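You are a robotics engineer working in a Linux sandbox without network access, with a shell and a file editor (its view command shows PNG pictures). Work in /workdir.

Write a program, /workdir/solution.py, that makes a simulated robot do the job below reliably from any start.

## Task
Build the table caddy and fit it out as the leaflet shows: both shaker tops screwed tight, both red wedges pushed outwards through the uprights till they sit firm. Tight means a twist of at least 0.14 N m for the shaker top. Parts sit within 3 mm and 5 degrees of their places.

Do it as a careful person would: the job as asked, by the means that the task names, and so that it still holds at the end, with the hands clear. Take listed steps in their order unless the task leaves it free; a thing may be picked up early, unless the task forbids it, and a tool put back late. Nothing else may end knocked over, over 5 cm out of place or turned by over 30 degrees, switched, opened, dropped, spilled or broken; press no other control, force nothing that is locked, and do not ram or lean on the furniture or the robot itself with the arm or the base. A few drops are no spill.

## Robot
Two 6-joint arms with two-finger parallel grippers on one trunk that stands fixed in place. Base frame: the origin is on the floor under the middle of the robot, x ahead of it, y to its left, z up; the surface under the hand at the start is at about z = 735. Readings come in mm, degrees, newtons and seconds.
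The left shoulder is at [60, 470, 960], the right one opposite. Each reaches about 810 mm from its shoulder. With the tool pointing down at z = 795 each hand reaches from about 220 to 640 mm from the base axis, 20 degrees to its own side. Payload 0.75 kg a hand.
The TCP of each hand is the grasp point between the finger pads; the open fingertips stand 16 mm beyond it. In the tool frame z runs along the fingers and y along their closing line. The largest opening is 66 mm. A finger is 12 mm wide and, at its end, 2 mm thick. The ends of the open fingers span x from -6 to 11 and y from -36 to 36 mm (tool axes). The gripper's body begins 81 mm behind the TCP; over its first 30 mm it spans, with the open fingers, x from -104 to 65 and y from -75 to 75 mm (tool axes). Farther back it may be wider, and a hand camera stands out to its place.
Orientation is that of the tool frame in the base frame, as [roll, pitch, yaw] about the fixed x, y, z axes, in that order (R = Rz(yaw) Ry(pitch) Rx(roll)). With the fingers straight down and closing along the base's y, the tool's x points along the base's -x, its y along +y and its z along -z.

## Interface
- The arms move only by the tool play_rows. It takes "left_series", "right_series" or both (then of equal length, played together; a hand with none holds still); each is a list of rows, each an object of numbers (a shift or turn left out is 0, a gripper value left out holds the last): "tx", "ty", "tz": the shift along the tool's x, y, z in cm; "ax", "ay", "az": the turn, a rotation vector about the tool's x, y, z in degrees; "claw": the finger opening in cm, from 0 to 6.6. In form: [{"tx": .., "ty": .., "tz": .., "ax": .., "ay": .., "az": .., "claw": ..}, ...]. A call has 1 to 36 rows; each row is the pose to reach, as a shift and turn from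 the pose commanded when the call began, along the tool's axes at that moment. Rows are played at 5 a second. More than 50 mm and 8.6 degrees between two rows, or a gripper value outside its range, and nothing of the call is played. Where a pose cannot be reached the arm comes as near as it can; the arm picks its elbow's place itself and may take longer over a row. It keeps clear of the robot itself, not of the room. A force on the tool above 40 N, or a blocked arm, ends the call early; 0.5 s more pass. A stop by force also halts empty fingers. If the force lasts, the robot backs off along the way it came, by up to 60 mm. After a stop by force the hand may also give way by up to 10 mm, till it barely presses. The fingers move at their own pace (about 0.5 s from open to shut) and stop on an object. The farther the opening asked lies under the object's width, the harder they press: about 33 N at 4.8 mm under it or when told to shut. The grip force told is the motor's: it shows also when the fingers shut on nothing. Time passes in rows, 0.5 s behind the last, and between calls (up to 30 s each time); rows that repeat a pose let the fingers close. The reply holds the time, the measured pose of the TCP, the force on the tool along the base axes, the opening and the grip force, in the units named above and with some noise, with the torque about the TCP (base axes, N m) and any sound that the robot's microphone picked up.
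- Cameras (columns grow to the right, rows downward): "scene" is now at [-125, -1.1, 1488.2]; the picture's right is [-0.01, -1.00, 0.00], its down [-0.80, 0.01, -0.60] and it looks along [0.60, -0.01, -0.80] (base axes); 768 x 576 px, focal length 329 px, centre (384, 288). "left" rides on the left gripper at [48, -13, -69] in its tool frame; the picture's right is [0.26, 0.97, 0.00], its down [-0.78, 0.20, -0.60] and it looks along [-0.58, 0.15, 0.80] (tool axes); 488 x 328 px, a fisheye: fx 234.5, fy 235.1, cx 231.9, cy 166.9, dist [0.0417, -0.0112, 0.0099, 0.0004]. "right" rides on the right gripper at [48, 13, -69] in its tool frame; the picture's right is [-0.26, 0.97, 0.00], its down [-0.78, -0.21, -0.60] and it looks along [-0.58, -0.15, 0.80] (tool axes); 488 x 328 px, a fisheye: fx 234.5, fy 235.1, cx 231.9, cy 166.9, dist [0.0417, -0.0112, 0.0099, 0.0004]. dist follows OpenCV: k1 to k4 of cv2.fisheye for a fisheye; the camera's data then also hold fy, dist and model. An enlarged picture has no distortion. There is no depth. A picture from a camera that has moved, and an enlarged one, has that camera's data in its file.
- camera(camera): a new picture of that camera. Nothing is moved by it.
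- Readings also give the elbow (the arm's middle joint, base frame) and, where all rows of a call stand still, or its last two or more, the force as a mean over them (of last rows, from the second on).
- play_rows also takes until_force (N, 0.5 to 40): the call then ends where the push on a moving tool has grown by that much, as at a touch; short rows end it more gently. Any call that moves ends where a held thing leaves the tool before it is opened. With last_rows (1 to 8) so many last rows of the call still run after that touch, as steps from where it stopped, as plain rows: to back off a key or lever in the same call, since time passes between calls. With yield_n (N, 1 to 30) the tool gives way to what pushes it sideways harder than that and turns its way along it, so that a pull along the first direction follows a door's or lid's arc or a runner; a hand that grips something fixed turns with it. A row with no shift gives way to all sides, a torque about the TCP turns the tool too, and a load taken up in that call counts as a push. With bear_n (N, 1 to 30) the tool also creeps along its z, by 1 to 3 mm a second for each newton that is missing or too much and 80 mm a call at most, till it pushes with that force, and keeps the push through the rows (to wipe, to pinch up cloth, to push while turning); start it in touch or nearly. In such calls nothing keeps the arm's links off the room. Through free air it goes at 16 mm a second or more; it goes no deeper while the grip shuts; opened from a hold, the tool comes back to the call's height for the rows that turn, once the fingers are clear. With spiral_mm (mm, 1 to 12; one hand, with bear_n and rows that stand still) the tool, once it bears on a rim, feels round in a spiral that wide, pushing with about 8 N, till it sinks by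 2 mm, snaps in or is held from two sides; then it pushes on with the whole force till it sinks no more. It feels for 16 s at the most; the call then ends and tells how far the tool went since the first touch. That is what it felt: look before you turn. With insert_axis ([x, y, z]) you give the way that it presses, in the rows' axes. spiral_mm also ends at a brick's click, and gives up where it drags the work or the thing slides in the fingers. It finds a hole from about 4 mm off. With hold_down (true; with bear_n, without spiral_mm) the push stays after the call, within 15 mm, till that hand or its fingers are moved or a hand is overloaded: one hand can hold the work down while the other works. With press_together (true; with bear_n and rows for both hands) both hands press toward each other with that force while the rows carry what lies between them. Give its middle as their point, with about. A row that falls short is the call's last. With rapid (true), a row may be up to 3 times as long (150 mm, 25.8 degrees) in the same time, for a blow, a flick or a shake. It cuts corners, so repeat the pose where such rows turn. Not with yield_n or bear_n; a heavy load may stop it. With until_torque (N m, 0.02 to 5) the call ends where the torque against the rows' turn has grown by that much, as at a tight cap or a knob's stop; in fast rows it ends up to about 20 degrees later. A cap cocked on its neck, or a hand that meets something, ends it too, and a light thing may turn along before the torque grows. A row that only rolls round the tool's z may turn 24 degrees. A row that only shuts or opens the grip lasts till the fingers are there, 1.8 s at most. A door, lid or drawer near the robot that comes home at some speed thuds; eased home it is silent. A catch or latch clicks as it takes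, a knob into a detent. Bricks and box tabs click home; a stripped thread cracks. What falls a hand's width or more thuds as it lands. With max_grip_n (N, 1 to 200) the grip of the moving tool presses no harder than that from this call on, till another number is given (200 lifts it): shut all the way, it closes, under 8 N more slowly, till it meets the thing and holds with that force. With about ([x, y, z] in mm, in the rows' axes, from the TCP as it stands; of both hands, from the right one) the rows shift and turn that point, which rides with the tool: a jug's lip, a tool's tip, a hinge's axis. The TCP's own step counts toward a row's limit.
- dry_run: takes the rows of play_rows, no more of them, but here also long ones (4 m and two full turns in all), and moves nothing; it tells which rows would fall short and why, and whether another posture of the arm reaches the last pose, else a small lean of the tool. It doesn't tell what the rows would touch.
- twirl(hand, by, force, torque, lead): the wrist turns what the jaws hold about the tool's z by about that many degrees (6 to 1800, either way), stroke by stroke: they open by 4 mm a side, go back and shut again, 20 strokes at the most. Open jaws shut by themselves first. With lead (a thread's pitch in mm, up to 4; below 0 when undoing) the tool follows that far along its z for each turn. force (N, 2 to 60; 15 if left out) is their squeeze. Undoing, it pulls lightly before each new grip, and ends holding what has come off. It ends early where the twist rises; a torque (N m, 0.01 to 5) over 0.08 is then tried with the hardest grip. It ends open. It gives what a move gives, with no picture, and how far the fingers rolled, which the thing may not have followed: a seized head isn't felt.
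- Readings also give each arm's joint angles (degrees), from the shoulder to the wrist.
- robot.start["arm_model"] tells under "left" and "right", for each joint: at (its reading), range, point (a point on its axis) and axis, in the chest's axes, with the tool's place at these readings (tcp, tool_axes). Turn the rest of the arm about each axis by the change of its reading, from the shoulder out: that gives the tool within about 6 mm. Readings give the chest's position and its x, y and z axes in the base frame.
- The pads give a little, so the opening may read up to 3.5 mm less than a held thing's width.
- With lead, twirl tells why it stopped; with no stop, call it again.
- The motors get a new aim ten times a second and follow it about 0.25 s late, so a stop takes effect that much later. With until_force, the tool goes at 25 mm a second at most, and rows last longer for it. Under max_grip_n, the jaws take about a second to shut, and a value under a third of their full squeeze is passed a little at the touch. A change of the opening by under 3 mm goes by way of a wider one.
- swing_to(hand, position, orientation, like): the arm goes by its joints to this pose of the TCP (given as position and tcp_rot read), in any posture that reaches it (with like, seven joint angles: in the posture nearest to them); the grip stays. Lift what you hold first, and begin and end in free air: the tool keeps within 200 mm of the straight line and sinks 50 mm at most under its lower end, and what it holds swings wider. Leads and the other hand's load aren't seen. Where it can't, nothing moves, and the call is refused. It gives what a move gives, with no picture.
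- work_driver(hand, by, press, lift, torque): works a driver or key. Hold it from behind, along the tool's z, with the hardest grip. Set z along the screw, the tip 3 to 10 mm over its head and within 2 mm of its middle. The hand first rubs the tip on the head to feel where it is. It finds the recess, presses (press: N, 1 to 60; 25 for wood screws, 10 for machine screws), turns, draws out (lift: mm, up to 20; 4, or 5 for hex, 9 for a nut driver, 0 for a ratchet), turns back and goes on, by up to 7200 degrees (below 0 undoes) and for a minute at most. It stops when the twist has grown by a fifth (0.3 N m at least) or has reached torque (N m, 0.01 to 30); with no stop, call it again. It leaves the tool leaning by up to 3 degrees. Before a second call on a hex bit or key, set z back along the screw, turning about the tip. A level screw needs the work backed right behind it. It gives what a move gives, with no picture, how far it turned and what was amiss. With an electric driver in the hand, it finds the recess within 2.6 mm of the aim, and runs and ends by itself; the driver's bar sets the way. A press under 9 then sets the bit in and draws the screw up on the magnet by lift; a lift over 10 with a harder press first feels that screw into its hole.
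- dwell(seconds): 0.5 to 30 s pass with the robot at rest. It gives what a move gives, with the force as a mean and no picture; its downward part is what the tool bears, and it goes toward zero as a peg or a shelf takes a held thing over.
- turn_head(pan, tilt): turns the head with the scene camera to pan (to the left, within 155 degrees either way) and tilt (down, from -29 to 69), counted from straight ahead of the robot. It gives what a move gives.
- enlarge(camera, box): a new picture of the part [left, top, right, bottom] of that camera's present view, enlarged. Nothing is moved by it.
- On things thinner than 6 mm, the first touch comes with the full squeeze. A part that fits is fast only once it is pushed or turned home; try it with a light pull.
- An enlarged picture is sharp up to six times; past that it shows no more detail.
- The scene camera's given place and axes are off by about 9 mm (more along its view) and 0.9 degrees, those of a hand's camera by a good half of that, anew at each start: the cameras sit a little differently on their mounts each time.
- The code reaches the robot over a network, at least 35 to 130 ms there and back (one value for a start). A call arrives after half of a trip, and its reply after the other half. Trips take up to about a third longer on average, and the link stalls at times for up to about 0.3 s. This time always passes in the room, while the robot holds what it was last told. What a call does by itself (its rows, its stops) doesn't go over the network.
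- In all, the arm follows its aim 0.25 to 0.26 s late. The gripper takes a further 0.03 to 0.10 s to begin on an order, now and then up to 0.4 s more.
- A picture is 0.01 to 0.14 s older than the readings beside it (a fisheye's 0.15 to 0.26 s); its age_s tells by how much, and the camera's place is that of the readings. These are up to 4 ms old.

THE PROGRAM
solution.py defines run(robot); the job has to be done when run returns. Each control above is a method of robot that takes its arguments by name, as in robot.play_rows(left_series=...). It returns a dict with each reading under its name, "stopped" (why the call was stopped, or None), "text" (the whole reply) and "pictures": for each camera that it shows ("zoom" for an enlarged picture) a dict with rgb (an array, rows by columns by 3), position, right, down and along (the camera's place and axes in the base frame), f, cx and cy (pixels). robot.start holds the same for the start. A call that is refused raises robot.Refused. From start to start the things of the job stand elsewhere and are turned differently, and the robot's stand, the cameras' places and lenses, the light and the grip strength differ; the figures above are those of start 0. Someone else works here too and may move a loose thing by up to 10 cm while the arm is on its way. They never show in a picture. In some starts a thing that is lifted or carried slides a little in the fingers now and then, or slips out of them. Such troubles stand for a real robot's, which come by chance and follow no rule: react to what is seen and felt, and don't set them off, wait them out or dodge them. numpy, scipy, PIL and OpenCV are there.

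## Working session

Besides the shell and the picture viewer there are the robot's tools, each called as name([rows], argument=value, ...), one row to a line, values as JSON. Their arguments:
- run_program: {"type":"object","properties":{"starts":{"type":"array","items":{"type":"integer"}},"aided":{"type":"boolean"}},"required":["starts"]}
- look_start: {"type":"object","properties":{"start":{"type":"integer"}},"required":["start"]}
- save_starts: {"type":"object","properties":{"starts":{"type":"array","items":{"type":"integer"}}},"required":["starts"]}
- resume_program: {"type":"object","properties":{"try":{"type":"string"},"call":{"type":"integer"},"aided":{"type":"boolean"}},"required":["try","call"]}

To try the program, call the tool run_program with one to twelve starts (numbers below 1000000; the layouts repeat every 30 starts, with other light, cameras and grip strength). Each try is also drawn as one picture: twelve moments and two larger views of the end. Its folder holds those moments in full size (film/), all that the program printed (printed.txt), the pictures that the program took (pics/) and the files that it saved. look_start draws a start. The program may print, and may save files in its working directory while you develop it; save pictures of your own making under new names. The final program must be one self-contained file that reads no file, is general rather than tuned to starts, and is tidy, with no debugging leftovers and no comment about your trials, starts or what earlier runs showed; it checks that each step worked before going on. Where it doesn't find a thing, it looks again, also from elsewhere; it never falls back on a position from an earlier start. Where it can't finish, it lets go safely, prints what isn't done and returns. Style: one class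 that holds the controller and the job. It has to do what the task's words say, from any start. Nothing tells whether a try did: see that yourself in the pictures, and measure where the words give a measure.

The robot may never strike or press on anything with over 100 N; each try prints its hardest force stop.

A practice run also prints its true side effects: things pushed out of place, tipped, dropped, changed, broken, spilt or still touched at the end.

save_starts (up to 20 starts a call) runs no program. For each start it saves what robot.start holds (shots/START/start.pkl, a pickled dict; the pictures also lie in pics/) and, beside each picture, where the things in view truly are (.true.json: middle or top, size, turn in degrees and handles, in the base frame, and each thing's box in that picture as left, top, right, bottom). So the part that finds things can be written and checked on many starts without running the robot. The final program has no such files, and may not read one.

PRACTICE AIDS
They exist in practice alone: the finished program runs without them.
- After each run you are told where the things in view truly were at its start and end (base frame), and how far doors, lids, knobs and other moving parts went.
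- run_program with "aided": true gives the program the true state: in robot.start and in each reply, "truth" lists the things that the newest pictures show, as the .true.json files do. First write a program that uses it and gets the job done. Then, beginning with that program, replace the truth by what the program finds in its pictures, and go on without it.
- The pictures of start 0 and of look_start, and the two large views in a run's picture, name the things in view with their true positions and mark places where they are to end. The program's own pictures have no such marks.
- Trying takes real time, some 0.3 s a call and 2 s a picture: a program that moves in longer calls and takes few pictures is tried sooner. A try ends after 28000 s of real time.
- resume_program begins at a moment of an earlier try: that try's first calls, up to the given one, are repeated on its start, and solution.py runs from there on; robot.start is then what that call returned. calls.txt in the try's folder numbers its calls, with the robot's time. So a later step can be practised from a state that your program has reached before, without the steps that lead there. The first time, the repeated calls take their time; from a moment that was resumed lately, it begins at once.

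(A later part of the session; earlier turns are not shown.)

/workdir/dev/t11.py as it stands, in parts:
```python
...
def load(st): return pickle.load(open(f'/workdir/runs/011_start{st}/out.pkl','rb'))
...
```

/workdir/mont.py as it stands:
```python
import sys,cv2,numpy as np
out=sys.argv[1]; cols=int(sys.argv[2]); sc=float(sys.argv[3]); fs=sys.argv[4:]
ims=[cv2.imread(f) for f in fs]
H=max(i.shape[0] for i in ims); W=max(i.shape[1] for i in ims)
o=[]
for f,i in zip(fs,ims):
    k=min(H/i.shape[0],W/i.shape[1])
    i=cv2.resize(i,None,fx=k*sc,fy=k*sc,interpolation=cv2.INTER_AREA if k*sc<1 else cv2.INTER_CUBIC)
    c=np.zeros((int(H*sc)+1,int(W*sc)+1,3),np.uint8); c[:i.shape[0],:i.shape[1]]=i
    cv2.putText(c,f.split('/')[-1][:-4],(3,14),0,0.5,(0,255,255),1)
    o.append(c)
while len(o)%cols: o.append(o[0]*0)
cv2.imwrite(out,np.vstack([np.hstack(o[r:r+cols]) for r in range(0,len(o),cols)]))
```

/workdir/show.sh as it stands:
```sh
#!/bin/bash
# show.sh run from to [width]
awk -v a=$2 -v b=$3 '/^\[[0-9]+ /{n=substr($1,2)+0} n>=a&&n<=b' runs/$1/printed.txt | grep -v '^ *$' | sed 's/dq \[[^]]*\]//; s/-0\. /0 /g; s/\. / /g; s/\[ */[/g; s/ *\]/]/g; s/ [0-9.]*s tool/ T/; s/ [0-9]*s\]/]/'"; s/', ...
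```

```bash
cd /workdir && for f in m3 m7 m9 two m10 fake; do echo "=== $f"; cat dev/$f.py; done; cat dev/lib.py
```

```text
=== m3
def main(s):
    s.survey(); s.base,=s.all_of(BASE)
    for arm in s.arms.values(): s.calibrate(arm); s.park(arm)
    way=s.choose_station(); s.log('station',way[-1][:3,3],heading(way[-1]))
    s.make_room(way); s.drag_base(way); s.reserved=s.reserved[len(way):]
    for st in STEPS[:8]: s.install(st); s.truths()
=== m7
from scipy.spatial.distance import cdist
def rings(s,arm,thing,z,tilts,sweep,*but):
    """tools round the axis (tilt x turn) from which the hand can sweep so many 10 degree steps"""
    tilts=np.array(tilts)
    tools=shift(thing.pose[:3,3]+z*Z)@np.array([turn(Z,a) for a in range(0,360,5)])@np.array([DOWN@turn(Y,t)@shift(-FINGERTIP) for t in tilts])[:,None]
    joints=s.solve(arm,np.array([tools,tools@shift(0,0,-40)]))
    good=(leeway(joints).min(0)>0)&(np.abs(joints[0]-joints[1]).max(-1)<0.8)
    room=np.full(good.shape,-99.); room[good]=99
    ob=s.bodies(*but)+[(BENCH.shape,s.table.pose)]
    for q in joints:
        f,r=s.arm_beads(arm,q[good],51); room[good]=np.min([room[good],clearance(f,ob,20).min(1)+4,clearance(r,ob,20).min(1),trunk_room(arm.hand,q[good])+3],0)
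    room=np.min([np.roll(room,k,1) for k in range(sweep+1)],0)
    room[np.abs(joints[0]-np.roll(joints[0],sweep,1)).max(-1)>0.15*sweep+0.1]=-99
    i,j=np.nonzero(room>5)
    beads=np.concatenate([np.concatenate([f[:,12:30],f[:,42:],r],1) for k in sorted({0,sweep}) for f,r in [s.arm_beads(arm,joints[0][i,j-k],51)]],1)
    return Record(tools=tools[i,j],room=room[i,j],tilt=tilts[i],beads=beads,arm=arm,q=joints[0][i,j])
def two_plan(s,top,sh):
    best=None
    for a,b in itertools.permutations(s.arms.values()):
        A=rings(s,a,top,12,[-40,-30,-20,20,30],4,top,sh); B=rings(s,b,sh,53,[-70,-65,-60,-55,50,55,60,65,70],0,top,sh)
        if not len(A.tools) or not len(B.tools): continue
        flat=A.beads.reshape(-1,4)
        M=np.array([(cdist(flat[:,:3],x[:,:3])-flat[:,3:]-x[:,3]).reshape(len(A.beads),-1).min(1) for x in B.beads]).T
        S=np.minimum(M,18)+np.minimum(A.room,11)[:,None]+np.minimum(B.room,11)-np.abs(A.tilt)[:,None]/15-np.abs(B.tilt)/40
        i,j=np.unravel_index(S.argmax(),S.shape)
        print('  turner',a.hand,'S %.1f gap %.0f'%(S[i,j],M[i,j]),A.room[i].round(),B.room[j].round(),A.tilt[i],B.tilt[j],np.degrees(A.q[i,3:]).round(),np.degrees(B.q[j,3:]).round())
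        if best is None or S[i,j]>best[0]: best=(S[i,j],a,A.tools[i],b,B.tools[j])
    return best[1:]
def grab(s,arm,thing,hold,opening,stand=45):
    s.travel(arm,thing.pose@hold@shift(0,0,-stand),opening)
    s.log('at',np.degrees(arm.joints)); s.log(s.sight(thing,arm,spread(0.7,0.5)))
    s.settle(arm,thing.pose@hold@shift(0,0,-19)); s.settle(arm,thing.pose@hold); s.set_opening(arm,0); s.log('w',arm.width,twist_between(thing.pose@hold,s.tool(arm))*U6)
def main(s):
    s.note(s.robot.dwell(seconds=0.5)); s.truths('shaker')
    top=min(s.all_of(TOP),key=lambda t:t.pose[1,3])
    sh=min(s.all_of(SHAKER),key=lambda t:norm(t.pose[:3,3]-top.pose[:3,3]))
    sh.pose=shift(*sh.pose[:2,3],s.base.pose[2,3]+16.5); top.pose=shift(0,0,64)@sh.pose
    s.park(*s.arms.values())
    a,ta,b,tb=two_plan(s,top,sh); ha=inverse(top.pose)@ta
    s.verbose=True
    grab(s,b,sh,inverse(sh.pose)@tb,51); s.truths('shaker')
    grab(s,a,top,ha,51); s.truths('shaker'); s.save()
    axis=shift(top.pose[:3,3]); hold=inverse(axis)@s.tool(a)
    for k in range(1,26):
        s.drive(a,s.solve(a,(axis@turn(Z,-2*k)@hold)[None]),free=False); s.log('   other',s.reply[b.hand+'_ft_torque'],s.reply[b.hand+'_ft_force']); s.truths('shaker')
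    s.views_of(top.pose[:3,3],200)
    s.set_opening(a,51); s.truths('shaker')
=== m9
from scipy.spatial.distance import cdist
def rings(s,arm,thing,z,tilts,sweep,*but):
    """tools round the axis (tilt x turn) from which the hand can sweep so many 10 degree steps"""
    tilts=np.array(tilts)
    tools=shift(thing.pose[:3,3]+z*Z)@np.array([turn(Z,a) for a in range(0,360,5)])@np.array([DOWN@turn(Y,t)@shift(-FINGERTIP) for t in tilts])[:,None]
    joints=s.solve(arm,np.array([tools,tools@shift(0,0,-40)]))
    good=(leeway(joints).min(0)>0)&(np.abs(joints[0]-joints[1]).max(-1)<0.8)
    room=np.full(good.shape,-99.); room[good]=99
    ob=s.bodies(*but)+[(BENCH.shape,s.table.pose)]
    for q in joints:
        f,r=s.arm_beads(arm,q[good],51); room[good]=np.min([room[good],clearance(f,ob,20).min(1)+4,clearance(r,ob,20).min(1),trunk_room(arm.hand,q[good])+3],0)
    room=np.min([np.roll(room,k,1) for k in range(sweep+1)],0)
    room[np.abs(joints[0]-np.roll(joints[0],sweep,1)).max(-1)>0.15*sweep+0.1]=-99
    i,j=np.nonzero(room>5)
    beads=np.concatenate([np.concatenate([f[:,12:30],f[:,42:],r],1) for k in sorted({0,sweep}) for f,r in [s.arm_beads(arm,joints[0][i,j-k],51)]],1)
    return Record(tools=tools[i,j],room=room[i,j],tilt=tilts[i],beads=beads,arm=arm,q=joints[0][i,j])
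def two_plan(s,top,sh):
    best=None
    for a,b in itertools.permutations(s.arms.values()):
        A=rings(s,a,top,12,[-40,-30,-20,20,30],4,top,sh); B=rings(s,b,sh,53,[-70,-65,-60,-55,50,55,60,65,70],0,top,sh)
        if not len(A.tools) or not len(B.tools): continue
        flat=A.beads.reshape(-1,4)
        M=np.array([(cdist(flat[:,:3],x[:,:3])-flat[:,3:]-x[:,3]).reshape(len(A.beads),-1).min(1) for x in B.beads]).T
        S=np.minimum(M,18)+np.minimum(A.room,11)[:,None]+np.minimum(B.room,11)-np.abs(A.tilt)[:,None]/15-np.abs(B.tilt)/40
        i,j=np.unravel_index(S.argmax(),S.shape)
        print('  turner',a.hand,'S %.1f gap %.0f'%(S[i,j],M[i,j]),A.room[i].round(),B.room[j].round(),A.tilt[i],B.tilt[j],np.degrees(A.q[i,3:]).round(),np.degrees(B.q[j,3:]).round())
        if best is None or S[i,j]>best[0]: best=(S[i,j],a,A.tools[i],b,B.tools[j])
    return best[1:]
def grab(s,arm,thing,hold,opening,stand=45):
    s.travel(arm,thing.pose@hold@shift(0,0,-stand),opening)
    s.log('at',np.degrees(arm.joints)); s.log(s.sight(thing,arm,spread(0.7,0.5)))
    s.settle(arm,thing.pose@hold@shift(0,0,-19)); s.settle(arm,thing.pose@hold); s.set_opening(arm,0); s.log('w',arm.width,twist_between(thing.pose@hold,s.tool(arm))*U6)
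def main(s):
    s.note(s.robot.dwell(seconds=0.5)); s.truths()
    for st in STEPS[8:10]:
        st.seat=shift(0,0,7)@st.seat; st.entries=[4]
        sets=s.seat_options(s.all_of(TOP)[0],st,s.base.pose) if 0 else None
        thing=min([t for t in s.all_of(TOP) if t.seat is None],key=lambda t:t.pose[0,3])
        plan=s.best_plan(thing,s.options(thing,thing.pose),s.base.pose@st.seat,s.seat_options(thing,st,s.base.pose)); arm=plan.arm
        sh=min(s.all_of(SHAKER),key=lambda t:norm(t.pose[:3,3]-plan.place[:3,3]))
        s.pick(thing,plan,30)
        at=lambda h:pose(plan.place,apply(sh.pose,[0,0,63+h]))@inverse(arm.grip)
        s.travel(arm,at(40)); s.sight_load(arm,*s.caddy_doubts()); s.settle(arm,at(16)); s.sight_load(arm,*s.caddy_doubts()); s.settle(arm,at(14))
        s.glide(arm,at(5),4,free=False); s.release(arm); thing.seat=st.seat; s.sight(thing,arm,spread(2,2)); s.truths('shaker'); s.save()
        R=[rings(s,a,thing,9,[-30,-20,-10,0,10,20,30],15,thing,sh) for a in s.arms.values()]
        sc,r,i=max([(min(r.room[i],14)-abs(r.tilt[i])/8+min(leeway(r.q[i]),12)/4,r,i) for r in R for i in range(len(r.room))],key=lambda x:x[0])
        arm=r.arm; s.log('stroke',arm.hand,r.tilt[i],r.room[i]); s.park(*[o for o in s.arms.values() if o is not arm])
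        hold=shift(0,0,3)@inverse(shift(thing.pose[:3,3]))@r.tools[i]; thing.pose=shift(thing.pose[:3,3])
        grab(s,arm,thing,hold,51)
        for k in range(11):
            path=s.solve(arm,np.array([shift(*sh.pose[:2,3],s.base.pose[2,3]+max(86.7-(75*k+a)/120,80.8))@turn(Z,-a)@hold for a in np.r_[0,0,np.linspace(0,75,12),75,75]]))
            if k:
                s.drive(arm,path[13:1:-1]); s.settle(arm,s.tool(arm,path[0]),within=1.2); s.set_opening(arm,0)
            s.drive(arm,path,free=False,forces=np.outer([6,12]+[16]*12+[9,3],-Z))
            s.set_opening(arm,51); s.truths('shaker')
        s.glide(arm,s.tool(arm)@shift(0,0,-50)); thing.pose=shift(*sh.pose[:2,3],s.base.pose[2,3]+80.8); s.sight(thing,arm,spread(1.5,1)); s.truths('shaker')
    s.park(*s.arms.values())
=== two
from scipy.spatial.distance import cdist
def rings(s,arm,thing,z,tilts,sweep,*but):
    """tools round the axis (tilt x turn) from which the hand can sweep so many 10 degree steps"""
    tilts=np.array(tilts)
    tools=shift(thing.pose[:3,3]+z*Z)@np.array([turn(Z,a) for a in range(0,360,5)])@np.array([DOWN@turn(Y,t)@shift(-FINGERTIP) for t in tilts])[:,None]
    joints=s.solve(arm,np.array([tools,tools@shift(0,0,-40)]))
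    good=(leeway(joints).min(0)>0)&(np.abs(joints[0]-joints[1]).max(-1)<0.8)
    room=np.full(good.shape,-99.); room[good]=99
    ob=s.bodies(*but)+[(BENCH.shape,s.table.pose)]
    for q in joints:
        f,r=s.arm_beads(arm,q[good],51); room[good]=np.min([room[good],clearance(f,ob,20).min(1)+4,clearance(r,ob,20).min(1),trunk_room(arm.hand,q[good])+3],0)
    room=np.min([np.roll(room,k,1) for k in range(sweep+1)],0)
    room[np.abs(joints[0]-np.roll(joints[0],sweep,1)).max(-1)>0.15*sweep+0.1]=-99
    i,j=np.nonzero(room>5)
    beads=np.concatenate([np.concatenate([f[:,12:30],f[:,42:],r],1) for k in sorted({0,sweep}) for f,r in [s.arm_beads(arm,joints[0][i,j-k],51)]],1)
    return Record(tools=tools[i,j],room=room[i,j],tilt=tilts[i],beads=beads,arm=arm,q=joints[0][i,j])
def two_plan(s,top,sh):
    best=None
    for a,b in itertools.permutations(s.arms.values()):
        A=rings(s,a,top,12,[-40,-30,-20,20,30],4,top,sh); B=rings(s,b,sh,53,[-70,-65,-60,-55,50,55,60,65,70],0,top,sh)
        if not len(A.tools) or not len(B.tools): continue
        flat=A.beads.reshape(-1,4)
        M=np.array([(cdist(flat[:,:3],x[:,:3])-flat[:,3:]-x[:,3]).reshape(len(A.beads),-1).min(1) for x in B.beads]).T
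        S=np.minimum(M,18)+np.minimum(A.room,11)[:,None]+np.minimum(B.room,11)-np.abs(A.tilt)[:,None]/15-np.abs(B.tilt)/40
        i,j=np.unravel_index(S.argmax(),S.shape)
        print('  turner',a.hand,'S %.1f gap %.0f'%(S[i,j],M[i,j]),A.room[i].round(),B.room[j].round(),A.tilt[i],B.tilt[j],np.degrees(A.q[i,3:]).round(),np.degrees(B.q[j,3:]).round())
        if best is None or S[i,j]>best[0]: best=(S[i,j],a,A.tools[i],b,B.tools[j])
    return best[1:]
=== m10
def main(s):
    s.note(s.robot.dwell(seconds=0.5))
    s.install(STEPS[10]); s.truths('bar'); s.truths('upright')
    for st in STEPS[11:]:
        s.save()
        up=min(s.all_of(UPRIGHT),key=lambda t:norm(t.pose[:2,3]-(s.base.pose@st.seat)[:2,3]))
        seat=lambda: pose(s.base.pose@st.seat,apply(up.pose,[0,0,199]))@shift(-2.5,0,0)
        thing=min([t for t in s.all_of(WEDGE) if t.seat is None],key=lambda t:t.pose[0,3])
        sets=s.options(thing,seat()@shift(-38,0,2),45)+s.options(thing,seat()@shift(-6,0,0),0)
        plan=s.best_plan(thing,s.options(thing,thing.pose),seat(),sets); arm=plan.arm; s.log(arm.hand,plan.grasp)
        s.pick(thing,plan,30)
        at=lambda x,z:seat()@shift(x,0,z)@inverse(arm.grip)
        rel=lambda:s.log('rel',twist_between(np.eye(4),inverse(seat())@thing.pose)*U6)
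        s.travel(arm,at(-40,45)); s.sight_load(arm,*s.caddy_doubts()); s.settle(arm,at(-38,5)); s.sight_load(arm,*s.caddy_doubts()); s.settle(arm,at(-35,2.3)); rel()
        s.glide(arm,at(-22,1.5),4,free=False); rel(); s.glide(arm,at(-5,-0.5),4,free=False); rel(); s.sight_load(arm,*s.caddy_doubts()); rel(); s.truths('wedge')
        s.release(arm); thing.seat=st.seat; s.sight(thing,arm,spread(2,2)); rel(); s.truths('wedge')
        best=None
        for a in s.arms.values():
            tools=np.array([seat()@shift(-9.5,0,19.5)@turn(Y,-10)@turn(Z,90)@DOWN@turn(Z,f)@turn(Y,t)@shift(-FINGERTIP) for f in (0,180) for t in range(-40,41,10)])
            q=s.solve(a,tools); q2=s.solve(a,tools@shift(0,0,-45)); c=np.minimum(np.minimum(leeway(q),leeway(q2)),8)-np.abs(np.tile(range(-40,41,10),2))/10+(a is arm)
            if best is None or c.max()>best[0]: best=(c.max(),a,tools[c.argmax()])
        _,arm,tool=best; hold=inverse(seat())@tool; s.log('squeeze',arm.hand,best[0]); s.park(*[o for o in s.arms.values() if o is not arm])
        s.travel(arm,tool@shift(0,0,-45),66); s.sight(thing,arm,spread(1,1)); s.settle(arm,seat()@hold@shift(0,0,-15)); s.settle(arm,seat()@hold)
        for k in range(2):
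            s.set_opening(arm,0); s.log('w',arm.width,s.reply[arm.hand+'_grasp_force']); s.sight(thing,arm,spread([4,4,1],1)); rel(); s.truths('wedge'); s.truths('upright'); s.set_opening(arm,52)
        s.glide(arm,s.tool(arm)@shift(0,0,-50)); s.truths()
    s.park(*s.arms.values())
=== fake
exec(open('/workdir/dev/lib.py').read())
import traceback
class Fake(Caddy):
    def drive(s,arm,path,opening=None,free=True,forces=0):
        if opening is not None: arm.width=opening
        s.rows+=len(path); arm.joints=path[-1]
        if arm.load is not None: arm.load.pose=s.tool(arm)@arm.grip
    def set_opening(s,arm,o): arm.width=o if o else s.w
    def sight(s,*a,**k): return True
    def sight_load(s,*a,**k): return True
    def take_hold(s,t,plan):
        s.w=t.kind.widths[plan.grasp]; s.out.append('%s%s%d/%d'%(plan.arm.hand[0].upper(),t.kind.name.split()[-1][:3],plan.grasp//72,plan.grasp%36*10-180)); super().take_hold(t,plan)
    def set_aside(s,*a): s.out.append('*'); super().set_aside(*a)
    def route(s,*a):
        r=super().route(*a)
        if r is None: s.out.append('!')
        return r
    def release(s,arm):
        t=arm.load; super().release(arm)
        if t.kind is not BASE: t.pose=shift(0,0,2)@t.pose
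for n in eval(sys.argv[1]):
    c=stage(Fake(None),n); c.rows=0; c.out=[]; t0=time.time()
    try:
        way=c.choose_station(); c.out.append('(%d,%d,%d)'%(way[-1][0,3],way[-1][1,3],heading(way[-1])))
        c.make_room(way); c.drag_base(way); c.reserved=c.reserved[len(way):]
        for st in STEPS[:-2]: c.install(st)
    except Exception as e: c.out.append('\n   FAIL %r %s'%(e,[f.name for f in traceback.extract_tb(e.__traceback__)][1:]))
    print(n,' '.join(c.out).replace('* ','*').replace('0/','' ),c.rows,'%.0fs'%(time.time()-t0),flush=True)
import glob,pickle,sys,time
_src=''.join(open(_f).read() for _f in sorted(glob.glob('/workdir/src/[a-y]_*.py'))); open('/tmp/all.py','w').write(_src)
exec(compile(_src,'/tmp/all.py','exec'))
np.set_printoptions(precision=2,suppress=True,linewidth=170)
def draw(sightings,view=None,scale=1,crop=None):
    view=view or sightings[0].view
    im=cv2.resize(view.rgb[:,:,::-1],None,fx=scale,fy=scale,interpolation=cv2.INTER_CUBIC).copy()
    allp=[]
    for s in sightings:
        if s.view is not view or len(s.points)<=5: continue
        px=(project(view,local(s.camera.pose,apply(s.body.pose,s.points)))+0.5)*scale-0.5
        allp.append(px)
        fo=getattr(s,'found',None)
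        if fo is None or len(fo)!=len(px): fo=np.ones(len(px))
        for p,f in zip(px,fo):
            cv2.circle(im,(int(p[0]*16),int(p[1]*16)),12,(0,255,0) if f>0.5 else (255,0,255),-1,cv2.LINE_AA,4)
    if crop and allp:
        a=np.vstack(allp); lo=np.maximum(a.min(0)-crop,0).astype(int); hi=(a.max(0)+crop).astype(int)
        im=im[lo[1]:hi[1],lo[0]:hi[0]]
    return im
def grid(ims,cols,name='/workdir/pics/m.png'):
    H=max(i.shape[0] for i in ims); W=max(i.shape[1] for i in ims); o=[]
    for i in ims:
        c=np.zeros((H,W,3),np.uint8); c[:i.shape[0],:i.shape[1]]=i; o.append(c)
    while len(o)%cols: o.append(o[0]*0)
    cv2.imwrite(name,np.vstack([np.hstack(o[r:r+cols]) for r in range(0,len(o),cols)]))
def tpose(t): return shift(t['centre'][0],t['centre'][1],t['foot_top_z'][0])@turn(Z,t['yaw'])
def fitdims(groups,makers,params,free,iters=4,sig=3.0,blurs=(1.2,0.8,0.7)):
    """groups: lists of sightings with .key ; makers[key](params)->shape. Gauss-Newton on dims with poses eliminated."""
    from scipy.spatial import cKDTree
    state=[]
    for g in groups:
        fr,n=link_frames(g)
        z=np.zeros(n)
        for f in fr:
            if f.doubt.shape[1] and f.carrier is None:
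                D=f.pose@inverse(f.start); tw=np.r_[apply(D,f.pivot)-f.pivot,rotation_vector(D)]
                z[f.columns]=np.linalg.lstsq(f.doubt,tw,rcond=None)[0]
        state.append(z)
    p0=dict(params)
    for it in range(iters):
        sh={k:m(params) for k,m in makers.items()}
        dsh=[{k:m({**params,n:params[n]+1e-3}) for k,m in makers.items()} for n in free]
        H=np.eye(len(free))/sig**2; b=np.array([p0[n]-params[n] for n in free])/sig**2; ms=[]; Ks=[]
        for gi,g in enumerate(groups):
            fr,n=link_frames(g); set_frames(fr,state[gi])
            for s in g:
                if getattr(s,'key',None) in sh: s.shape=sh[s.key]
                choose_edges(s)
            g=[s for s in g if len(s.points)>5]
            z,_=refine(g,fr,state[gi],blurs); state[gi]=z
            refine(g,fr,z,blurs[-1:]); set_frames(fr,z)
            A=np.zeros((n+len(free),)*2); A[:n,:n]=np.eye(n); c=np.r_[-z,np.zeros(len(free))]
            for s in g:
                px,nr,sl=linearise(s); rows=np.einsum('ni,nij->nj',nr,sl); J=np.zeros((len(px),len(free)))
                if getattr(s,'key',None) in sh:
                    eye=local(s.body.pose,s.camera.pose[:3,3])
                    def pts(x): return outline(Record(**{**vars(x),'pieces':[]}),eye)[0]
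                    P=pts(s.shape); idx=cKDTree(P).query(s.points)[1]
                    for j,d in enumerate(dsh):
                        Q=pts(d[s.key])
                        if len(Q)!=len(P) or np.abs(Q-P).max()==0: continue
                        J[:,j]=((project(s.view,local(s.camera.pose,apply(s.body.pose,Q[idx])))-px)*nr).sum(1)*1e3
                R=np.c_[rows,J]; w=s.weights*s.found
                A+=(R.T*w)@R; c+=R.T@(w*s.misses); ms.append(s.match)
            K=np.linalg.solve(A[:n,:n],A[:n,n:]) if n else np.zeros((0,len(free)))
            H+=A[n:,n:]-A[n:,:n]@K; b+=c[n:]-K.T@c[:n]; Ks.append(K)
        d=np.linalg.solve(H,b)
        for nme,x in zip(free,d): params[nme]+=x
        for gi,K in enumerate(Ks): state[gi]=state[gi]-K@d; set_frames(link_frames(groups[gi])[0],state[gi])
    sd=np.sqrt(np.diag(np.linalg.inv(H)))
    print('match %.2f'%np.mean(ms),' '.join('%s=%.2f(%.2f)'%(n,params[n],s) for n,s in zip(free,sd)))
def scatter(series,w=260,h=220):
    im=np.full((h,w,3),255,np.uint8); a=np.vstack([np.c_[x,y] for x,y in series]); lo=a.min(0)-1e-6; hi=a.max(0)+1e-6
    f=lambda x,y:(int(8+(x-lo[0])/(hi[0]-lo[0])*(w-16)),int(h-16-(y-lo[1])/(hi[1]-lo[1])*(h-30)))
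    cv2.line(im,f(0,lo[1]),f(0,hi[1]),(200,)*3); cv2.line(im,f(lo[0],0),f(hi[0],0),(200,)*3); cv2.rectangle(im,(0,0),(w-1,h-1),(0,0,0))
    for k,(x,y) in enumerate(series):
        for p in zip(x,y): cv2.circle(im,f(*p),2,[(255,0,0),(0,160,0),(0,0,255),(200,0,200),(0,160,220),(0,0,0)][k%6],-1)
    cv2.putText(im,'x %.2f..%.2f y %.2f..%.2f'%(lo[0],hi[0],lo[1],hi[1]),(4,h-3),0,.4,(0,0,0))
    return im
import json
KN={'caddy base':BASE,'pierced plate':PLATE,'handle bar':BAR,'dark upright':UPRIGHT,'lacquered holder':HOLDER,'red wedge':WEDGE,'spice shaker':SHAKER,'shaker top':TOP,'toothpick pot':POT}
def layout(n):
    import re
    blk=open('/workdir/tab.txt').read().split('== ')[1:]
    b=[x for x in blk if int(x.split()[0])==n][0]; out=[]
    for l in b.split('\n')[1:]:
        m=re.match(r'\s+([a-z ]+?)\s+(\[.*?\]) (\[.*?\]) (\S+) (\S+) (\[.*?\])',l)
        if m and m[1] in KN: c=eval(m[2]); out.append(new_thing(KN[m[1]],shift(c[0],c[1],eval(m[6])[0])@turn(Z,float(m[4]))))
    return out
def stage(c,n):
    c.things=layout(n); p=c.all_of(PLATE)[0].pose
    rack=new_thing(RACK,shift(p[0,3]+55,p[1,3]-550,TABLE)@turn(Z,-90)); c.things.append(rack)
    c.table.pose=rack.pose@turn(Z,90)@shift(40,250,0); c.fixtures+=[(BACK_OF_TABLE,c.table.pose),(BATTENS,p)]
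    for a in c.arms.values():
        a.joints=c.solve(a,shift(300,700*SIDE[a.hand],1080)@DOWN); s=SIDE[a.hand]
        a.mount=camera_pose(dict(right=[0.26*s,.97,0],down=[-.78,.2*s,-.6],along=[-.58,.15*s,.8],position=[48,-13*s,-69]))
    c.scene=camera_pose(dict(right=[0,-1,0],down=[-.743,0,-.669],along=[.669,0,-.743],position=[-121,0,1494]))
    c.base,=c.all_of(BASE)
    return c
ALLK={k.name:k for k in [*KN.values(),RACK,BENCH]}
def state(run,n,s=None):
    s=s or Caddy(None); S=pickle.load(open(f'/workdir/runs/{run}/log.pkl','rb'))['states']; d=pickle.loads(S[n if n in S else max(k for k in S if k<=n)])
    s.things=[Record(**{**vars(new_thing(None,None)),**t,'kind':ALLK[t['kind']]}) for t in d['things']]
    for h,a in d['arms'].items(): s.arms[h]=Record(**{**vars(new_arm(h)),**a,'load':None if a['load'] is None else s.things[a['load']]})
    s.lenses={k:Record(**v) for k,v in d['lenses'].items()}; s.scene=d['scene']; s.grey=d['grey']; s.table.pose=d['table']; s.fixtures+=list(zip([BACK_OF_TABLE,BATTENS],d['fixtures']))
    s.base,=s.all_of(BASE); return s
```

View /workdir/start0/pics/000_scene.png

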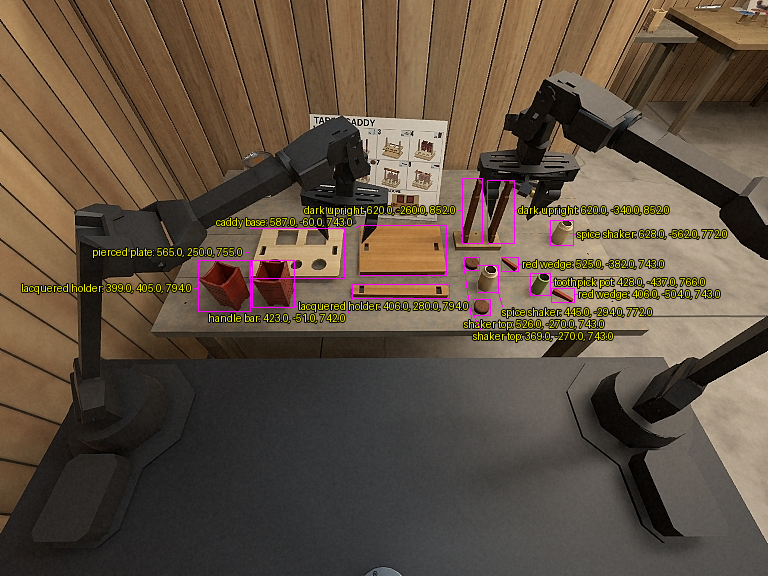

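```bash
cd /workdir && ls start0 start0/pics runs/025_start0 runs/025_start0/film pics | head -80; head -c 2500 tab.txt; echo; python3 -c "
import json
d=json.load(open('shots/0/pics/000_scene.true.json')) if __import__('os').path.exists('shots/0/pics/000_scene.true.json') else None
print(json.dumps(d)[:2500])"; ls shots/0 shots/0/pics
```

```text
pics:
all0.png
all1.png
m.png
m2.png

runs/025_start0:
calls.txt
dbg
film
film.png
log.pkl
pics
printed.txt
solution.py

runs/025_start0/film:
00_1037s.png
01_1092s.png
02_1140s.png
03_1176s.png
04_1176s.png
05_1184s.png
06_1188s.png
07_1246s.png
08_1267s.png
09_1276s.png
10_1276s.png
11_1286s.png

start0:
pics

start0/pics:
000_left.json
000_left.png
000_right.json
000_right.png
000_scene.json
000_scene.png
== 0 cam [-1.2500e+02 -1.1000e+00  1.4882e+03] 329.4 (576, 768, 3) [-0.8, 52.8] L [345.5, 67.3, 1035.4] R [345.0, -235.2, 1093.9] chest [0.2, -0.0, 960.0] 234.5 231.9
    caddy base         [587.0, -60.0, 743.0] [256.0, 200.0, 16.0] -90.0 0 [735.0, 751.0] 
    dark upright       [620.0, -340.0, 852.0] [12.0, 44.0, 228.0] -90.0 0 [738.0, 966.0] 
    dark upright       [620.0, -260.0, 852.0] [12.0, 44.0, 228.0] -90.0 0 [738.0, 966.0] 
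    handle bar         [423.0, -51.0, 742.0] [270.0, 36.0, 14.0] -91.0 0 [735.0, 749.0] 
    lacquered holder   [399.0, 405.0, 794.0] [70.0, 70.0, 118.0] 159.0 0 [735.0, 853.0] 
    lacquered holder   [406.0, 280.0, 794.0] [70.0, 70.0, 118.0] 86.0 0 [735.0, 853.0] 
    pierced plate      [565.0, 250.0, 755.0] [256.0, 200.0, 8.0] -90.0 0 [751.0, 759.0] 
    red wedge          [406.0, -504.0, 743.0] [56.0, 10.0, 17.0] -125.0 0 [735.0, 752.0] 
    red wedge          [525.0, -382.0, 743.0] [56.0, 10.0, 17.0] 33.0 0 [735.0, 752.0] 
    shaker top         [369.0, -270.0, 743.0] [43.0, 43.0, 16.0] -23.0 0 [735.0, 751.0] 
    shaker top         [526.0, -270.0, 743.0] [43.0, 43.0, 16.0] 98.0 0 [735.0, 751.0] 
    spice shaker       [445.0, -294.0, 772.0] [42.0, 42.0, 74.0] 180.0 0 [735.0, 809.0] 
    spice shaker       [628.0, -562.0, 772.0] [42.0, 42.0, 74.0] -108.0 0 [735.0, 809.0] 
    toothpick pot      [428.0, -437.0, 766.0] [32.0, 32.0, 62.0] 24.0 0 [735.0, 797.0] 
== 1 cam [-133.6   20.7 1481.7] 394.6 (576, 768, 3) [15.8, 57.5] L [304.2, 179.7, 1069.4] R [285.0, -45.4, 1066.0] chest [0.1, 0.2, 959.9] 234.5 231.9
    caddy base         [491.0, 106.0, 743.0] [256.0, 200.0, 16.0] -99.0 0 [735.0, 751.0] 
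    dark upright       [570.0, -190.0, 852.0] [12.0, 44.0, 228.0] -90.0 0 [738.0, 966.0] 
    dark upright       [570.0, -110.0, 852.0] [12.0, 44.0, 228.0] -90.0 0 [738.0, 966.0] 
    handle bar         [335.0, 100.0, 742.0] [270.0, 36.0, 14.0] -90.0 0 [735.0, 749.0] 
    lacquered holder   [311.0, 373.0, 794.0] [70.0, 70.0, 118.0] -163.0 0 [735.0, 853.0] 
    lacquered holder   [335.0, 535.0, 794.0] [70.0, 70.0, 118.0] -79.0 0 [735.0, 853.0] 
    pierced plate      [515.0, 400.0, 755.0] [256.0, 200.0, 8.0] -90.0 0 [751.0, 759.0] 
    red wedge          [290.0, -290.0, 743.0] [56.0, 10.0, 17.0] 44.0 0 [735.0, 752.0] 
    red wedge          [496.0, -94.0, 743.0] [56.0, 10.0, 17.0] 96.0 0 [735.0, 752.0] 
    shaker top         [266.0, 89.0, 743.0] [43.0, 43.0, 16.0] -56.0 0 [735.0, 751.0] 
    shaker top         [499.0, -167.0, 743.0] 
{"time_s": 0.0, "things": [{"name": "caddy base", "centre": [587.0, -60.0, 743.0], "size": [256.0, 200.0, 16.0], "yaw": -90.0, "tilt": 0, "foot_top_z": [735.0, 751.0], "box": [359, 225, 446, 275]}, {"name": "pierced plate", "centre": [565.0, 250.0, 755.0], "size": [256.0, 200.0, 8.0], "yaw": -90.0, "tilt": 0, "foot_top_z": [751.0, 759.0], "box": [249, 228, 344, 278]}, {"name": "handle bar", "centre": [423.0, -51.0, 742.0], "size": [270.0, 36.0, 14.0], "yaw": -91.0, "tilt": 0, "foot_top_z": [735.0, 749.0], "box": [352, 284, 449, 298]}, {"name": "dark upright", "centre": [620.0, -260.0, 852.0], "size": [12.0, 44.0, 228.0], "yaw": -90.0, "tilt": 0, "foot_top_z": [738.0, 966.0], "box": [462, 178, 482, 243]}, {"name": "red wedge", "centre": [525.0, -382.0, 743.0], "size": [56.0, 10.0, 17.0], "yaw": 33.0, "tilt": 0, "foot_top_z": [735.0, 752.0], "box": [501, 257, 518, 271]}, {"name": "lacquered holder", "centre": [406.0, 280.0, 794.0], "size": [70.0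, 70.0, 118.0], "yaw": 86.0, "tilt": 0, "foot_top_z": [735.0, 853.0], "box": [252, 260, 294, 307]}, {"name": "spice shaker", "centre": [628.0, -562.0, 772.0], "size": [42.0, 42.0, 74.0], "yaw": -108.0, "tilt": 0, "foot_top_z": [735.0, 809.0], "box": [550, 220, 573, 245]}, {"name": "dark upright", "centre": [620.0, -340.0, 852.0], "size": [12.0, 44.0, 228.0], "yaw": -90.0, "tilt": 0, "foot_top_z": [738.0, 966.0], "box": [487, 180, 514, 243]}, {"name": "red wedge", "centre": [406.0, -504.0, 743.0], "size": [56.0, 10.0, 17.0], "yaw": -125.0, "tilt": 0, "foot_top_z": [735.0, 752.0], "box": [551, 288, 574, 302]}, {"name": "lacquered holder", "centre": [399.0, 405.0, 794.0], "size": [70.0, 70.0, 118.0], "yaw": 159.0, "tilt": 0, "foot_top_z": [735.0, 853.0], "box": [198, 260, 250, 311]}, {"name": "spice shaker", "centre": [445.0, -294.0, 772.0], "size": [42.0, 42.0, 74.0], "yaw": 180.0, "tilt": 0, "foot_top_z": [735.0, 809.0], "box": [477, 265, 498, 292]}, {"name": "toothpick pot", "centre": [428.0, -437.0, 766.0], "size": [32.0, 32.0, 62.0], "yaw": 24.0, "tilt": 0, "foot_top_z": [735.0, 797.0], "box": [530, 273, 550, 295]}, {"name": "shaker top", "centre": [526.0, -270.0, 743.0], "size": [43.0, 43.0, 16.0], "yaw": 98.0, "tilt": 0, "foot_top_z": [735.0, 751.0], "box": [464, 257, 479, 270]}, {"name": "shaker top", "centre": [369.0, -270.0, 743.0], "size": [43.0, 43.0, 16.0], "yaw": -23.0, "tilt": 0, "foot_top_z": [735.0, 751.0], "box": [473, 299, 490, 315]}]}
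shots/0:
pics
start.pkl

shots/0/pics:
000_left.json
000_left.png
000_left.true.json
000_right.json
000_right.png
000_right.true.json
000_scene.json
000_scene.png
000_scene.true.json
```

```bash
cd /workdir && ./show.sh 025_start0 0 200 210 | grep -v "measure" | cut -c1-260
```

```text
[1] >> install handle bar
[1] >> pick handle bar
[10] drive r 6 contact err [-1.6 0.7 -0.1 0.3 0 0] F [0.2, 0.7, 2.0] T [0.03, 0.13, -0.07] Tz 0.050 Tz0 0.050 w 53.6
[14] >> lower right base
[28] drive r 6 contact err [-0.2 0.9 4.3 0.2 -0.1 0.2] F [7.1, 9.0, 2.7] T [-0.12, 0.07, 0.0] Tz 0.011 Tz0 0.012 w 35.1
[29] drive r 8 contact err [1.2 1 1.9 0.2 -0.1 0.1] F [2.3, 3.7, 8.2] T [-0.27, 0.23, 0.07] Tz -0.032 Tz0 -0.029 w 35.1
[31] >> release right
[36] TRUTH base [408 -29 735.] -90 | bar [-1 1.] z186.0 y0 t0
[36] SEEN | bar [-0.3 0.8 186.1] t0.2
[37] TRUTH base [408 -29 735.] -90 | upright [-108 0.] z1.0 y0 t0 | upright [108 1.] z1.0 y-180 t0
[37] SEEN | upright [-107.9 -0.6 1.4] t0.3 | upright [108 -1.2 0.9] t0.2
[37] right 57
[37] >> pick wedge
[46] drive r 6 contact err [-0.1 0.1 0 0.1 -0.1 0] F [1.5, 0.1, 2.0] T [-0.05, 0.16, -0.11] Tz 0.045 Tz0 0.045 w 28.1
[65] rel [-35.29 0.6 1.8 0.06 0.09 -0.05]
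[66] drive r 7 contact err [0.5 1.4 1.8 0.2 -0.3 -0.1] F [-6.6, -6.9, -1.9] T [0.15, -0.08, -0.06] Tz 0.015 Tz0 0.013 w 8.8
[66] rel [-20.6 -0.62 3.41 -0.34 -0.15 -0.12]
[67] drive r 8 contact err [0.2 0.6 1.3 0.3 -0.3 -0.1] F [-5.7, -7.8, -0.9] T [0.11, -0.04, -0.08] Tz 0.051 Tz0 0.050 w 8.8
[67] rel [-4.33 -0.35 0.92 -0.26 -0.27 -0.07]
[69] rel [-7.26 -0.57 0.61 -0.16 -0.47 0.16]
[70] TRUTH base [408 -29 735.] -90 | wedge [-101 0.] z201.0 y-180 t1
[70] SEEN
[70] >> release right
[74] rel [-9.86 0.04 0.44 0.86 -1.11 0.64]
[75] TRUTH base [408 -29 735.] -90 | wedge [-99 1.] z200.0 y-180 t0
[75] SEEN | wedge [-98 0.9 200.8] t1.2
[75] squeeze left 7.0
[88] w 32.5 33.2
[90] rel [-0.5 2.34 0.01 -1.37 -0.39 -0.81]
[91] TRUTH base [408 -29 735.] -90 | wedge [-108 -2.] z200.0 y-180 t1
[91] SEEN | wedge [-107.4 -1.4 200.3] t1.7
[92] TRUTH base [408 -29 735.] -90 | upright [-107 -1.] z1.0 y0 t1 | upright [108 -0.] z1.0 y-180 t0
[92] SEEN | upright [-107.7 -0.5 1.4] t0.8 | upright [108 -1.2 0.9] t0.3
[94] w 30.2 33.7
[96] rel [1.87 -0.6 -0.05 -0.11 -0.48 -1.5]
[97] TRUTH base [408 -29 735.] -90 | wedge [-111 1.] z200.0 y179 t0
[97] SEEN | wedge [-109.7 1.5 200.3] t0.6
[98] TRUTH base [408 -29 735.] -90 | upright [-107 0.] z2.0 y0 t0 | upright [108 1.] z1.0 y-180 t0
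[98] SEEN | upright [-107.7 -0.5 1.4] t0.8 | upright [108 -1.2 0.9] t0.3
[101] TRUTH base [408 -29 735.] -90 | plate [-2 0.] z46.0 y0 t0 | bar [-8 0.] z186.0 y0 t0 | upright [-112 0.] z1.0 y0 t2 | holder [45 57.] z16.0 y90 t0 | shaker [65 -56.] z16.0 y-175 t0 | upright [103 1.] z1.0
[101] SEEN | upright [-107.7 -0.5 1.4] t0.8 | upright [108 -1.2 0.9] t0.3 | holder [45.2 56.3 16.3] t0.1 | holder [-46.6 56.4 16.2] t0.1 | plate [-0.2 -0.2 46.6] t0.5 | bar [-1.8 1.2 186] t0.4 | shaker [64.9 -5
[101] right 54
[101] >> pick wedge
[111] drive r 6 contact err [0 -1.2 -0.3 0.1 -0.1 0.1] F [0.8, -0.7, 2.3] T [0.0, 0.2, -0.03] Tz 0.030 Tz0 0.031 w 27.8
[127] rel [-34.77 -0.46 1.49 -0.02 0.05 -0.3]
[128] drive r 7 contact err [-0.1 1.3 -0.2 0.2 -0.1 -0.2] F [7.6, 8.8, -0.2] T [-0.04, 0.04, -0.02] Tz 0.020 Tz0 0.020 w 8.8
[128] rel [-23.36 -0.15 1.22 0.1 0.18 -0.17]
[129] drive r 8 contact err [-0.6 0.7 1.6 0.3 -0.1 -0.1] F [2.7, 2.8, -2.1] T [0.11, -0.04, -0.02] Tz 0.020 Tz0 0.019 w 8.8
[129] rel [-5.83 -0.57 0.97 0.06 0.31 -0.1]
[131] rel [-8.12 -0.46 0.47 -0.19 0.78 0.2]
[132] TRUTH base [408 -29 735.] -90 | wedge [91 -0.] z200.0 y1 t0 | wedge [-117 0.] z200.0 y179 t0
[132] SEEN | wedge [-109.6 0.6 200.1] t1.1
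[132] >> release right
[136] rel [-7.97 0.51 -0.15 2.35 0.5 0]
[137] TRUTH base [408 -29 735.] -90 | wedge [91 -0.] z200.0 y1 t0 | wedge [-117 0.] z200.0 y179 t0
[137] SEEN | wedge [-109.6 0.6 200.1] t1.1 | wedge [92.5 0.5 199.8] t2.7
[137] squeeze right 9.0
[148] w 32.1 33.1
[150] rel [3.46 1.82 -0.27 0.24 0.6 0.49]
[151] TRUTH base [408 -29 735.] -90 | wedge [103 2.] z200.0 y1 t0 | wedge [-116 1.] z200.0 y179 t0
[151] SEEN | wedge [-109.6 0.6 200.1] t1.1 | wedge [103.9 1.8 199.6] t0.7
[152] TRUTH base [408 -29 735.] -90 | upright [-112 0.] z1.0 y0 t2 | upright [104 2.] z1.0 y-180 t2
[152] SEEN | upright [-107.7 -0.5 1.4] t1.0 | upright [108.6 -0.1 1] t1.9
[154] w 29.8 33.4
[156] rel [8.45 1.82 -0.46 0.39 0.21 -0.76]
[157] TRUTH base [408 -29 735.] -90 | wedge [108 2.] z199.0 y0 t1 | wedge [-112 1.] z200.0 y179 t0
[157] SEEN | wedge [-109.6 0.6 200.1] t1.1 | wedge [108.9 1.8 199.5] t0.8
[158] TRUTH base [408 -29 735.] -90 | upright [-111 0.] z1.0 y0 t1 | upright [105 2.] z1.0 y-180 t1
[158] SEEN | upright [-107.7 -0.5 1.4] t1.0 | upright [108.6 -0.1 1] t1.9
[161] TRUTH base [408 -29 735.] -90 | plate [0 0.] z46.0 y0 t0 | bar [2 -0.] z186.0 y0 t0 | upright [-107 0.] z1.0 y0 t0 | wedge [113 1.] z199.0 y0 t0 | holder [45 57.] z16.0 y90 t0 | shaker [65 -56.] z16.0 y-1
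[161] SEEN | upright [-107.7 -0.5 1.4] t1.0 | upright [108.6 -0.1 1] t1.9 | holder [45.5 56.2 15.9] t0.1 | holder [-46.2 56.6 16.6] t0.2 | plate [-1 0.4 46.3] t0.5 | bar [-3.1 0.9 186.2] t0.3 | shaker [64.2 -56
[162] wall 201 robot 190
```

```bash
cd /workdir && ls runs; ls runs/004*/pics runs/005*/pics 2>/dev/null | head -60; grep "^\[161\] TRUTH" runs/025_start0/printed.txt; grep "^\[101\] TRUTH" runs/025_start0/printed.txt
```

```text
002_start1
004_start1
005_start4
006_start4
007_start4
008_start10
008_start2
008_start9
009_start9
010_start9
011_start0
011_start14
011_start18
011_start2
011_start27
011_start7
012_start0
012_start7
013_start7
014_start0
014_start7
014_start9
015_start7
016_start7
017_start7
018_start7
019_start7
020_start7
021_start7
022_start0
023_start0
024_start0
025_start0
runs/004_start1/pics:
000_left.json
000_left.png
000_right.json
000_right.png
000_scene.json
000_scene.png
005_scene.json
005_scene.png
006_zoom.json
006_zoom.png
007_zoom.json
007_zoom.png
008_zoom.json
008_zoom.png
009_zoom.json
009_zoom.png
010_zoom.json
010_zoom.png
011_zoom.json
011_zoom.png
012_zoom.json
012_zoom.png
013_zoom.json
013_zoom.png
014_zoom.json
014_zoom.png
015_zoom.json
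015_zoom.png
016_zoom.json
016_zoom.png
017_zoom.json
017_zoom.png
018_zoom.json
018_zoom.png
019_zoom.json
019_zoom.png
020_zoom.json
020_zoom.png
021_zoom.json
021_zoom.png
022_zoom.json
022_zoom.png
023_zoom.json
023_zoom.png
024_zoom.json
024_zoom.png

runs/005_start4/pics:
000_left.json
000_left.png
000_right.json
000_right.png
000_scene.json
000_scene.png
005_scene.json
005_scene.png
006_zoom.json
006_zoom.png
```

```bash
cd /workdir && python3 mont.py pics/m.png 3 0.5 runs/004_start1/pics/00[6-9]_zoom.png runs/004_start1/pics/01[01]_zoom.png; ./show.sh 025_start0 161 161 900;  ./show.sh 025_start0 101 101 900 | head -1
```

```text
[161] TRUTH base [408 -29 735.] -90 | plate [0 0.] z46.0 y0 t0 | bar [2 -0.] z186.0 y0 t0 | upright [-107 0.] z1.0 y0 t0 | wedge [113 1.] z199.0 y0 t0 | holder [45 57.] z16.0 y90 t0 | shaker [65 -56.] z16.0 y-175 t0 | upright [109 1.] z1.0 y-180 t1 | wedge [-106 0.] z200.0 y179 t0 | holder [-47 57.] z16.0 y-180 t0 | shaker [-67 -55.] z16.0 y-55 t0 | pot [-1 -56.] z16.0 y64 t0 | top [65 -56.] z80.0 y-30 t0 | top [-67 -55.] z80.0 y-108 t0
[161] SEEN | upright [-107.7 -0.5 1.4] t1.0 | upright [108.6 -0.1 1] t1.9 | holder [45.5 56.2 15.9] t0.1 | holder [-46.2 56.6 16.6] t0.2 | plate [-1 0.4 46.3] t0.5 | bar [-3.1 0.9 186.2] t0.3 | shaker [64.2 -56.8 16.6] t1.6 | shaker [-68 -54.9 17.8] t1.6 | pot [-1.4 -56.2 15.8] t0.2 | top [65 -56.2 81] t0.6 | top [-67.2 -54.2 81.9] t0.8 | wedge [-109.6 0.6 200.1] t1.1 | wedge [108.9 1.8 199.5] t0.8
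[101] TRUTH base [408 -29 735.] -90 | plate [-2 0.] z46.0 y0 t0 | bar [-8 0.] z186.0 y0 t0 | upright [-112 0.] z1.0 y0 t2 | holder [45 57.] z16.0 y90 t0 | shaker [65 -56.] z16.0 y-175 t0 | upright [103 1.] z1.0 y-180 t3 | wedge [-119 0.] z200.0 y179 t0 | holder [-47 57.] z16.0 y-180 t0 | shaker [-67 -55.] z16.0 y-55 t0 | pot [-1 -56.] z16.0 y64 t0 | top [65 -56.] z80.0 y-30 t0 | top [-67 -55.] z80.0 y-108 t0
```

View /workdir/pics/m.png

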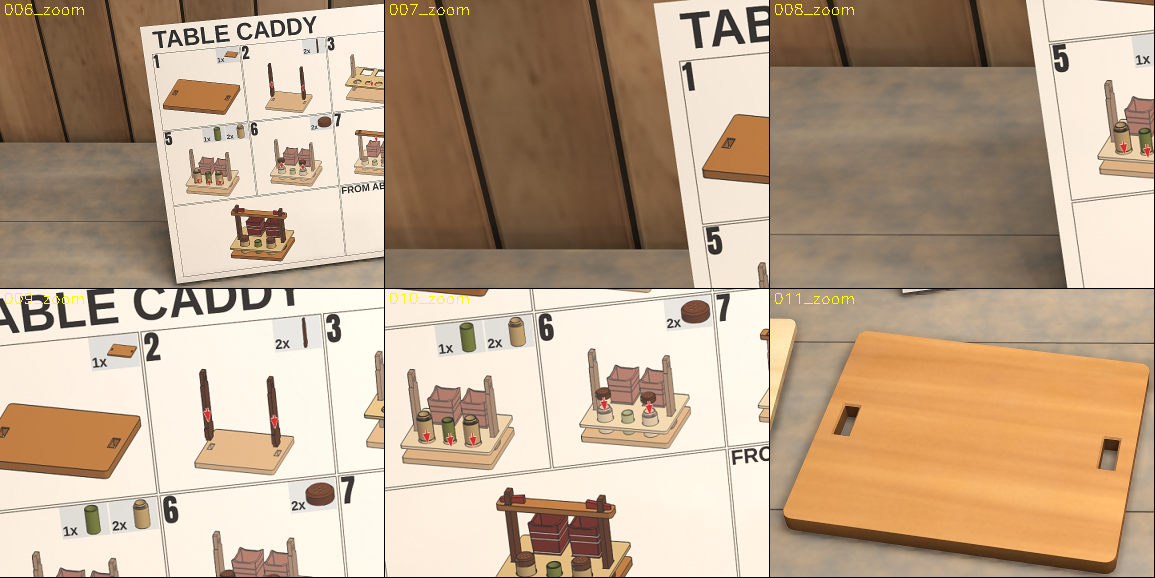

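```bash
cd /workdir && ls runs/005_start4/pics/*zoom.png | head -20; python3 mont.py pics/m.png 4 0.4 $(ls runs/005_start4/pics/*zoom.png | head -12)
```

```text
runs/005_start4/pics/006_zoom.png
```

View /workdir/runs/005_start4/pics/006_zoom.png

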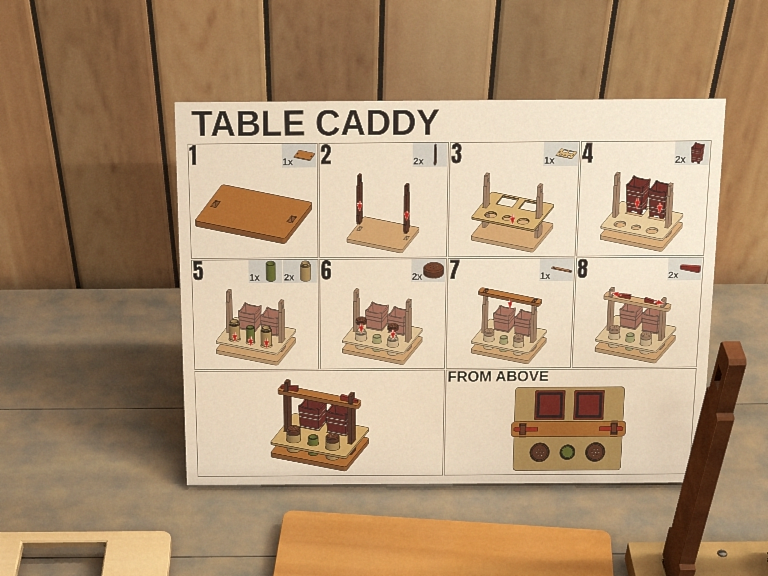

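```bash
cd /workdir && cat runs/005_start4/calls.txt | cut -c1-250 | head -8; head -30 runs/005_start4/solution.py | cut -c1-220; cat runs/005_start4/pics/006_zoom.json; cat runs/005_start4/pics/005_scene.json
```

```text
1 1.9 s swing_to
2 4.0 s swing_to
3 5.2 s turn_head
4 5.3 s camera
5 5.5 s enlarge
import numpy as np, cv2, pickle
from scipy.spatial.transform import Rotation as Rot
np.set_printoptions(precision=2,suppress=True,linewidth=160)
def rv(v):
    return cv2.Rodrigues(np.asarray(v,float))[0]
def Rz(a): return rv([0,0,np.radians(a)])
def Ry(a): return rv([0,np.radians(a),0])
def Rx(a): return rv([np.radians(a),0,0])
def TF(R=np.eye(3),p=(0,0,0)):
    T=np.eye(4); T[:3,:3]=R; T[:3,3]=p; return T
def inv(T):
    return TF(T[:3,:3].T,-T[:3,:3].T@T[:3,3])
def logR(R): return Rot.from_matrix(R).as_rotvec()
DOWN=np.diag([-1.,1,-1])
def read(r,h): return TF(Rot.from_euler('xyz',r[h+'_tcp_rot'],degrees=True).as_matrix(),r[h+'_position'])
def camT(p):
    R=np.c_[p['right'],p['down'],p['along']]; u,_,v=np.linalg.svd(R); return TF(u@v,p['position'])
def project(p,X,T=None):
    T=camT(p) if T is None else T
    c=(np.atleast_2d(X)-T[:3,3])@T[:3,:3]
    if p.get('model')=='fisheye':
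        r=np.hypot(c[:,0],c[:,1])+1e-9; th=np.arctan2(r,c[:,2]); k=p['dist']
        td=th*(1+k[0]*th**2+k[1]*th**4+k[2]*th**6+k[3]*th**8)
        return np.c_[p['cx']+p['f']*td*c[:,0]/r,p['cy']+p['fy']*td*c[:,1]/r]
    return np.c_[p['cx']+p['f']*c[:,0]/c[:,2],p['cy']+p['f']*c[:,1]/c[:,2]]
class Kin:
    def __init__(s,m,chest=(0,0,960)):
        k=[0,1,3,4,5,6]
        s.at=np.radians(np.array(m['at'])[k]); s.rng=np.radians(np.array(m['range'])[k])
        s.pt=np.array(m['point'])[k]+chest; s.ax=np.array(m['axis'])[k]; s.ax/=np.linalg.norm(s.ax,axis=1)[:,None]
{"position": [-116.7, 0.1, 1499.8], "right": [0.0013, -1.0, 0.0], "down": [-0.7083, -0.0009, -0.706], "along": [0.706, 0.0009, -0.7083], "f": 1353.4, "cx": 321.3, "cy": 521.0, "age_s": 0.039}{"position": [-116.7, 0.1, 1499.8], "right": [0.0012, -1.0, 0.0], "down": [-0.7083, -0.0009, -0.706], "along": [0.706, 0.0009, -0.7083], "f": 317.2, "cx": 384.0, "cy": 288.0, "age_s": 0.037}
```

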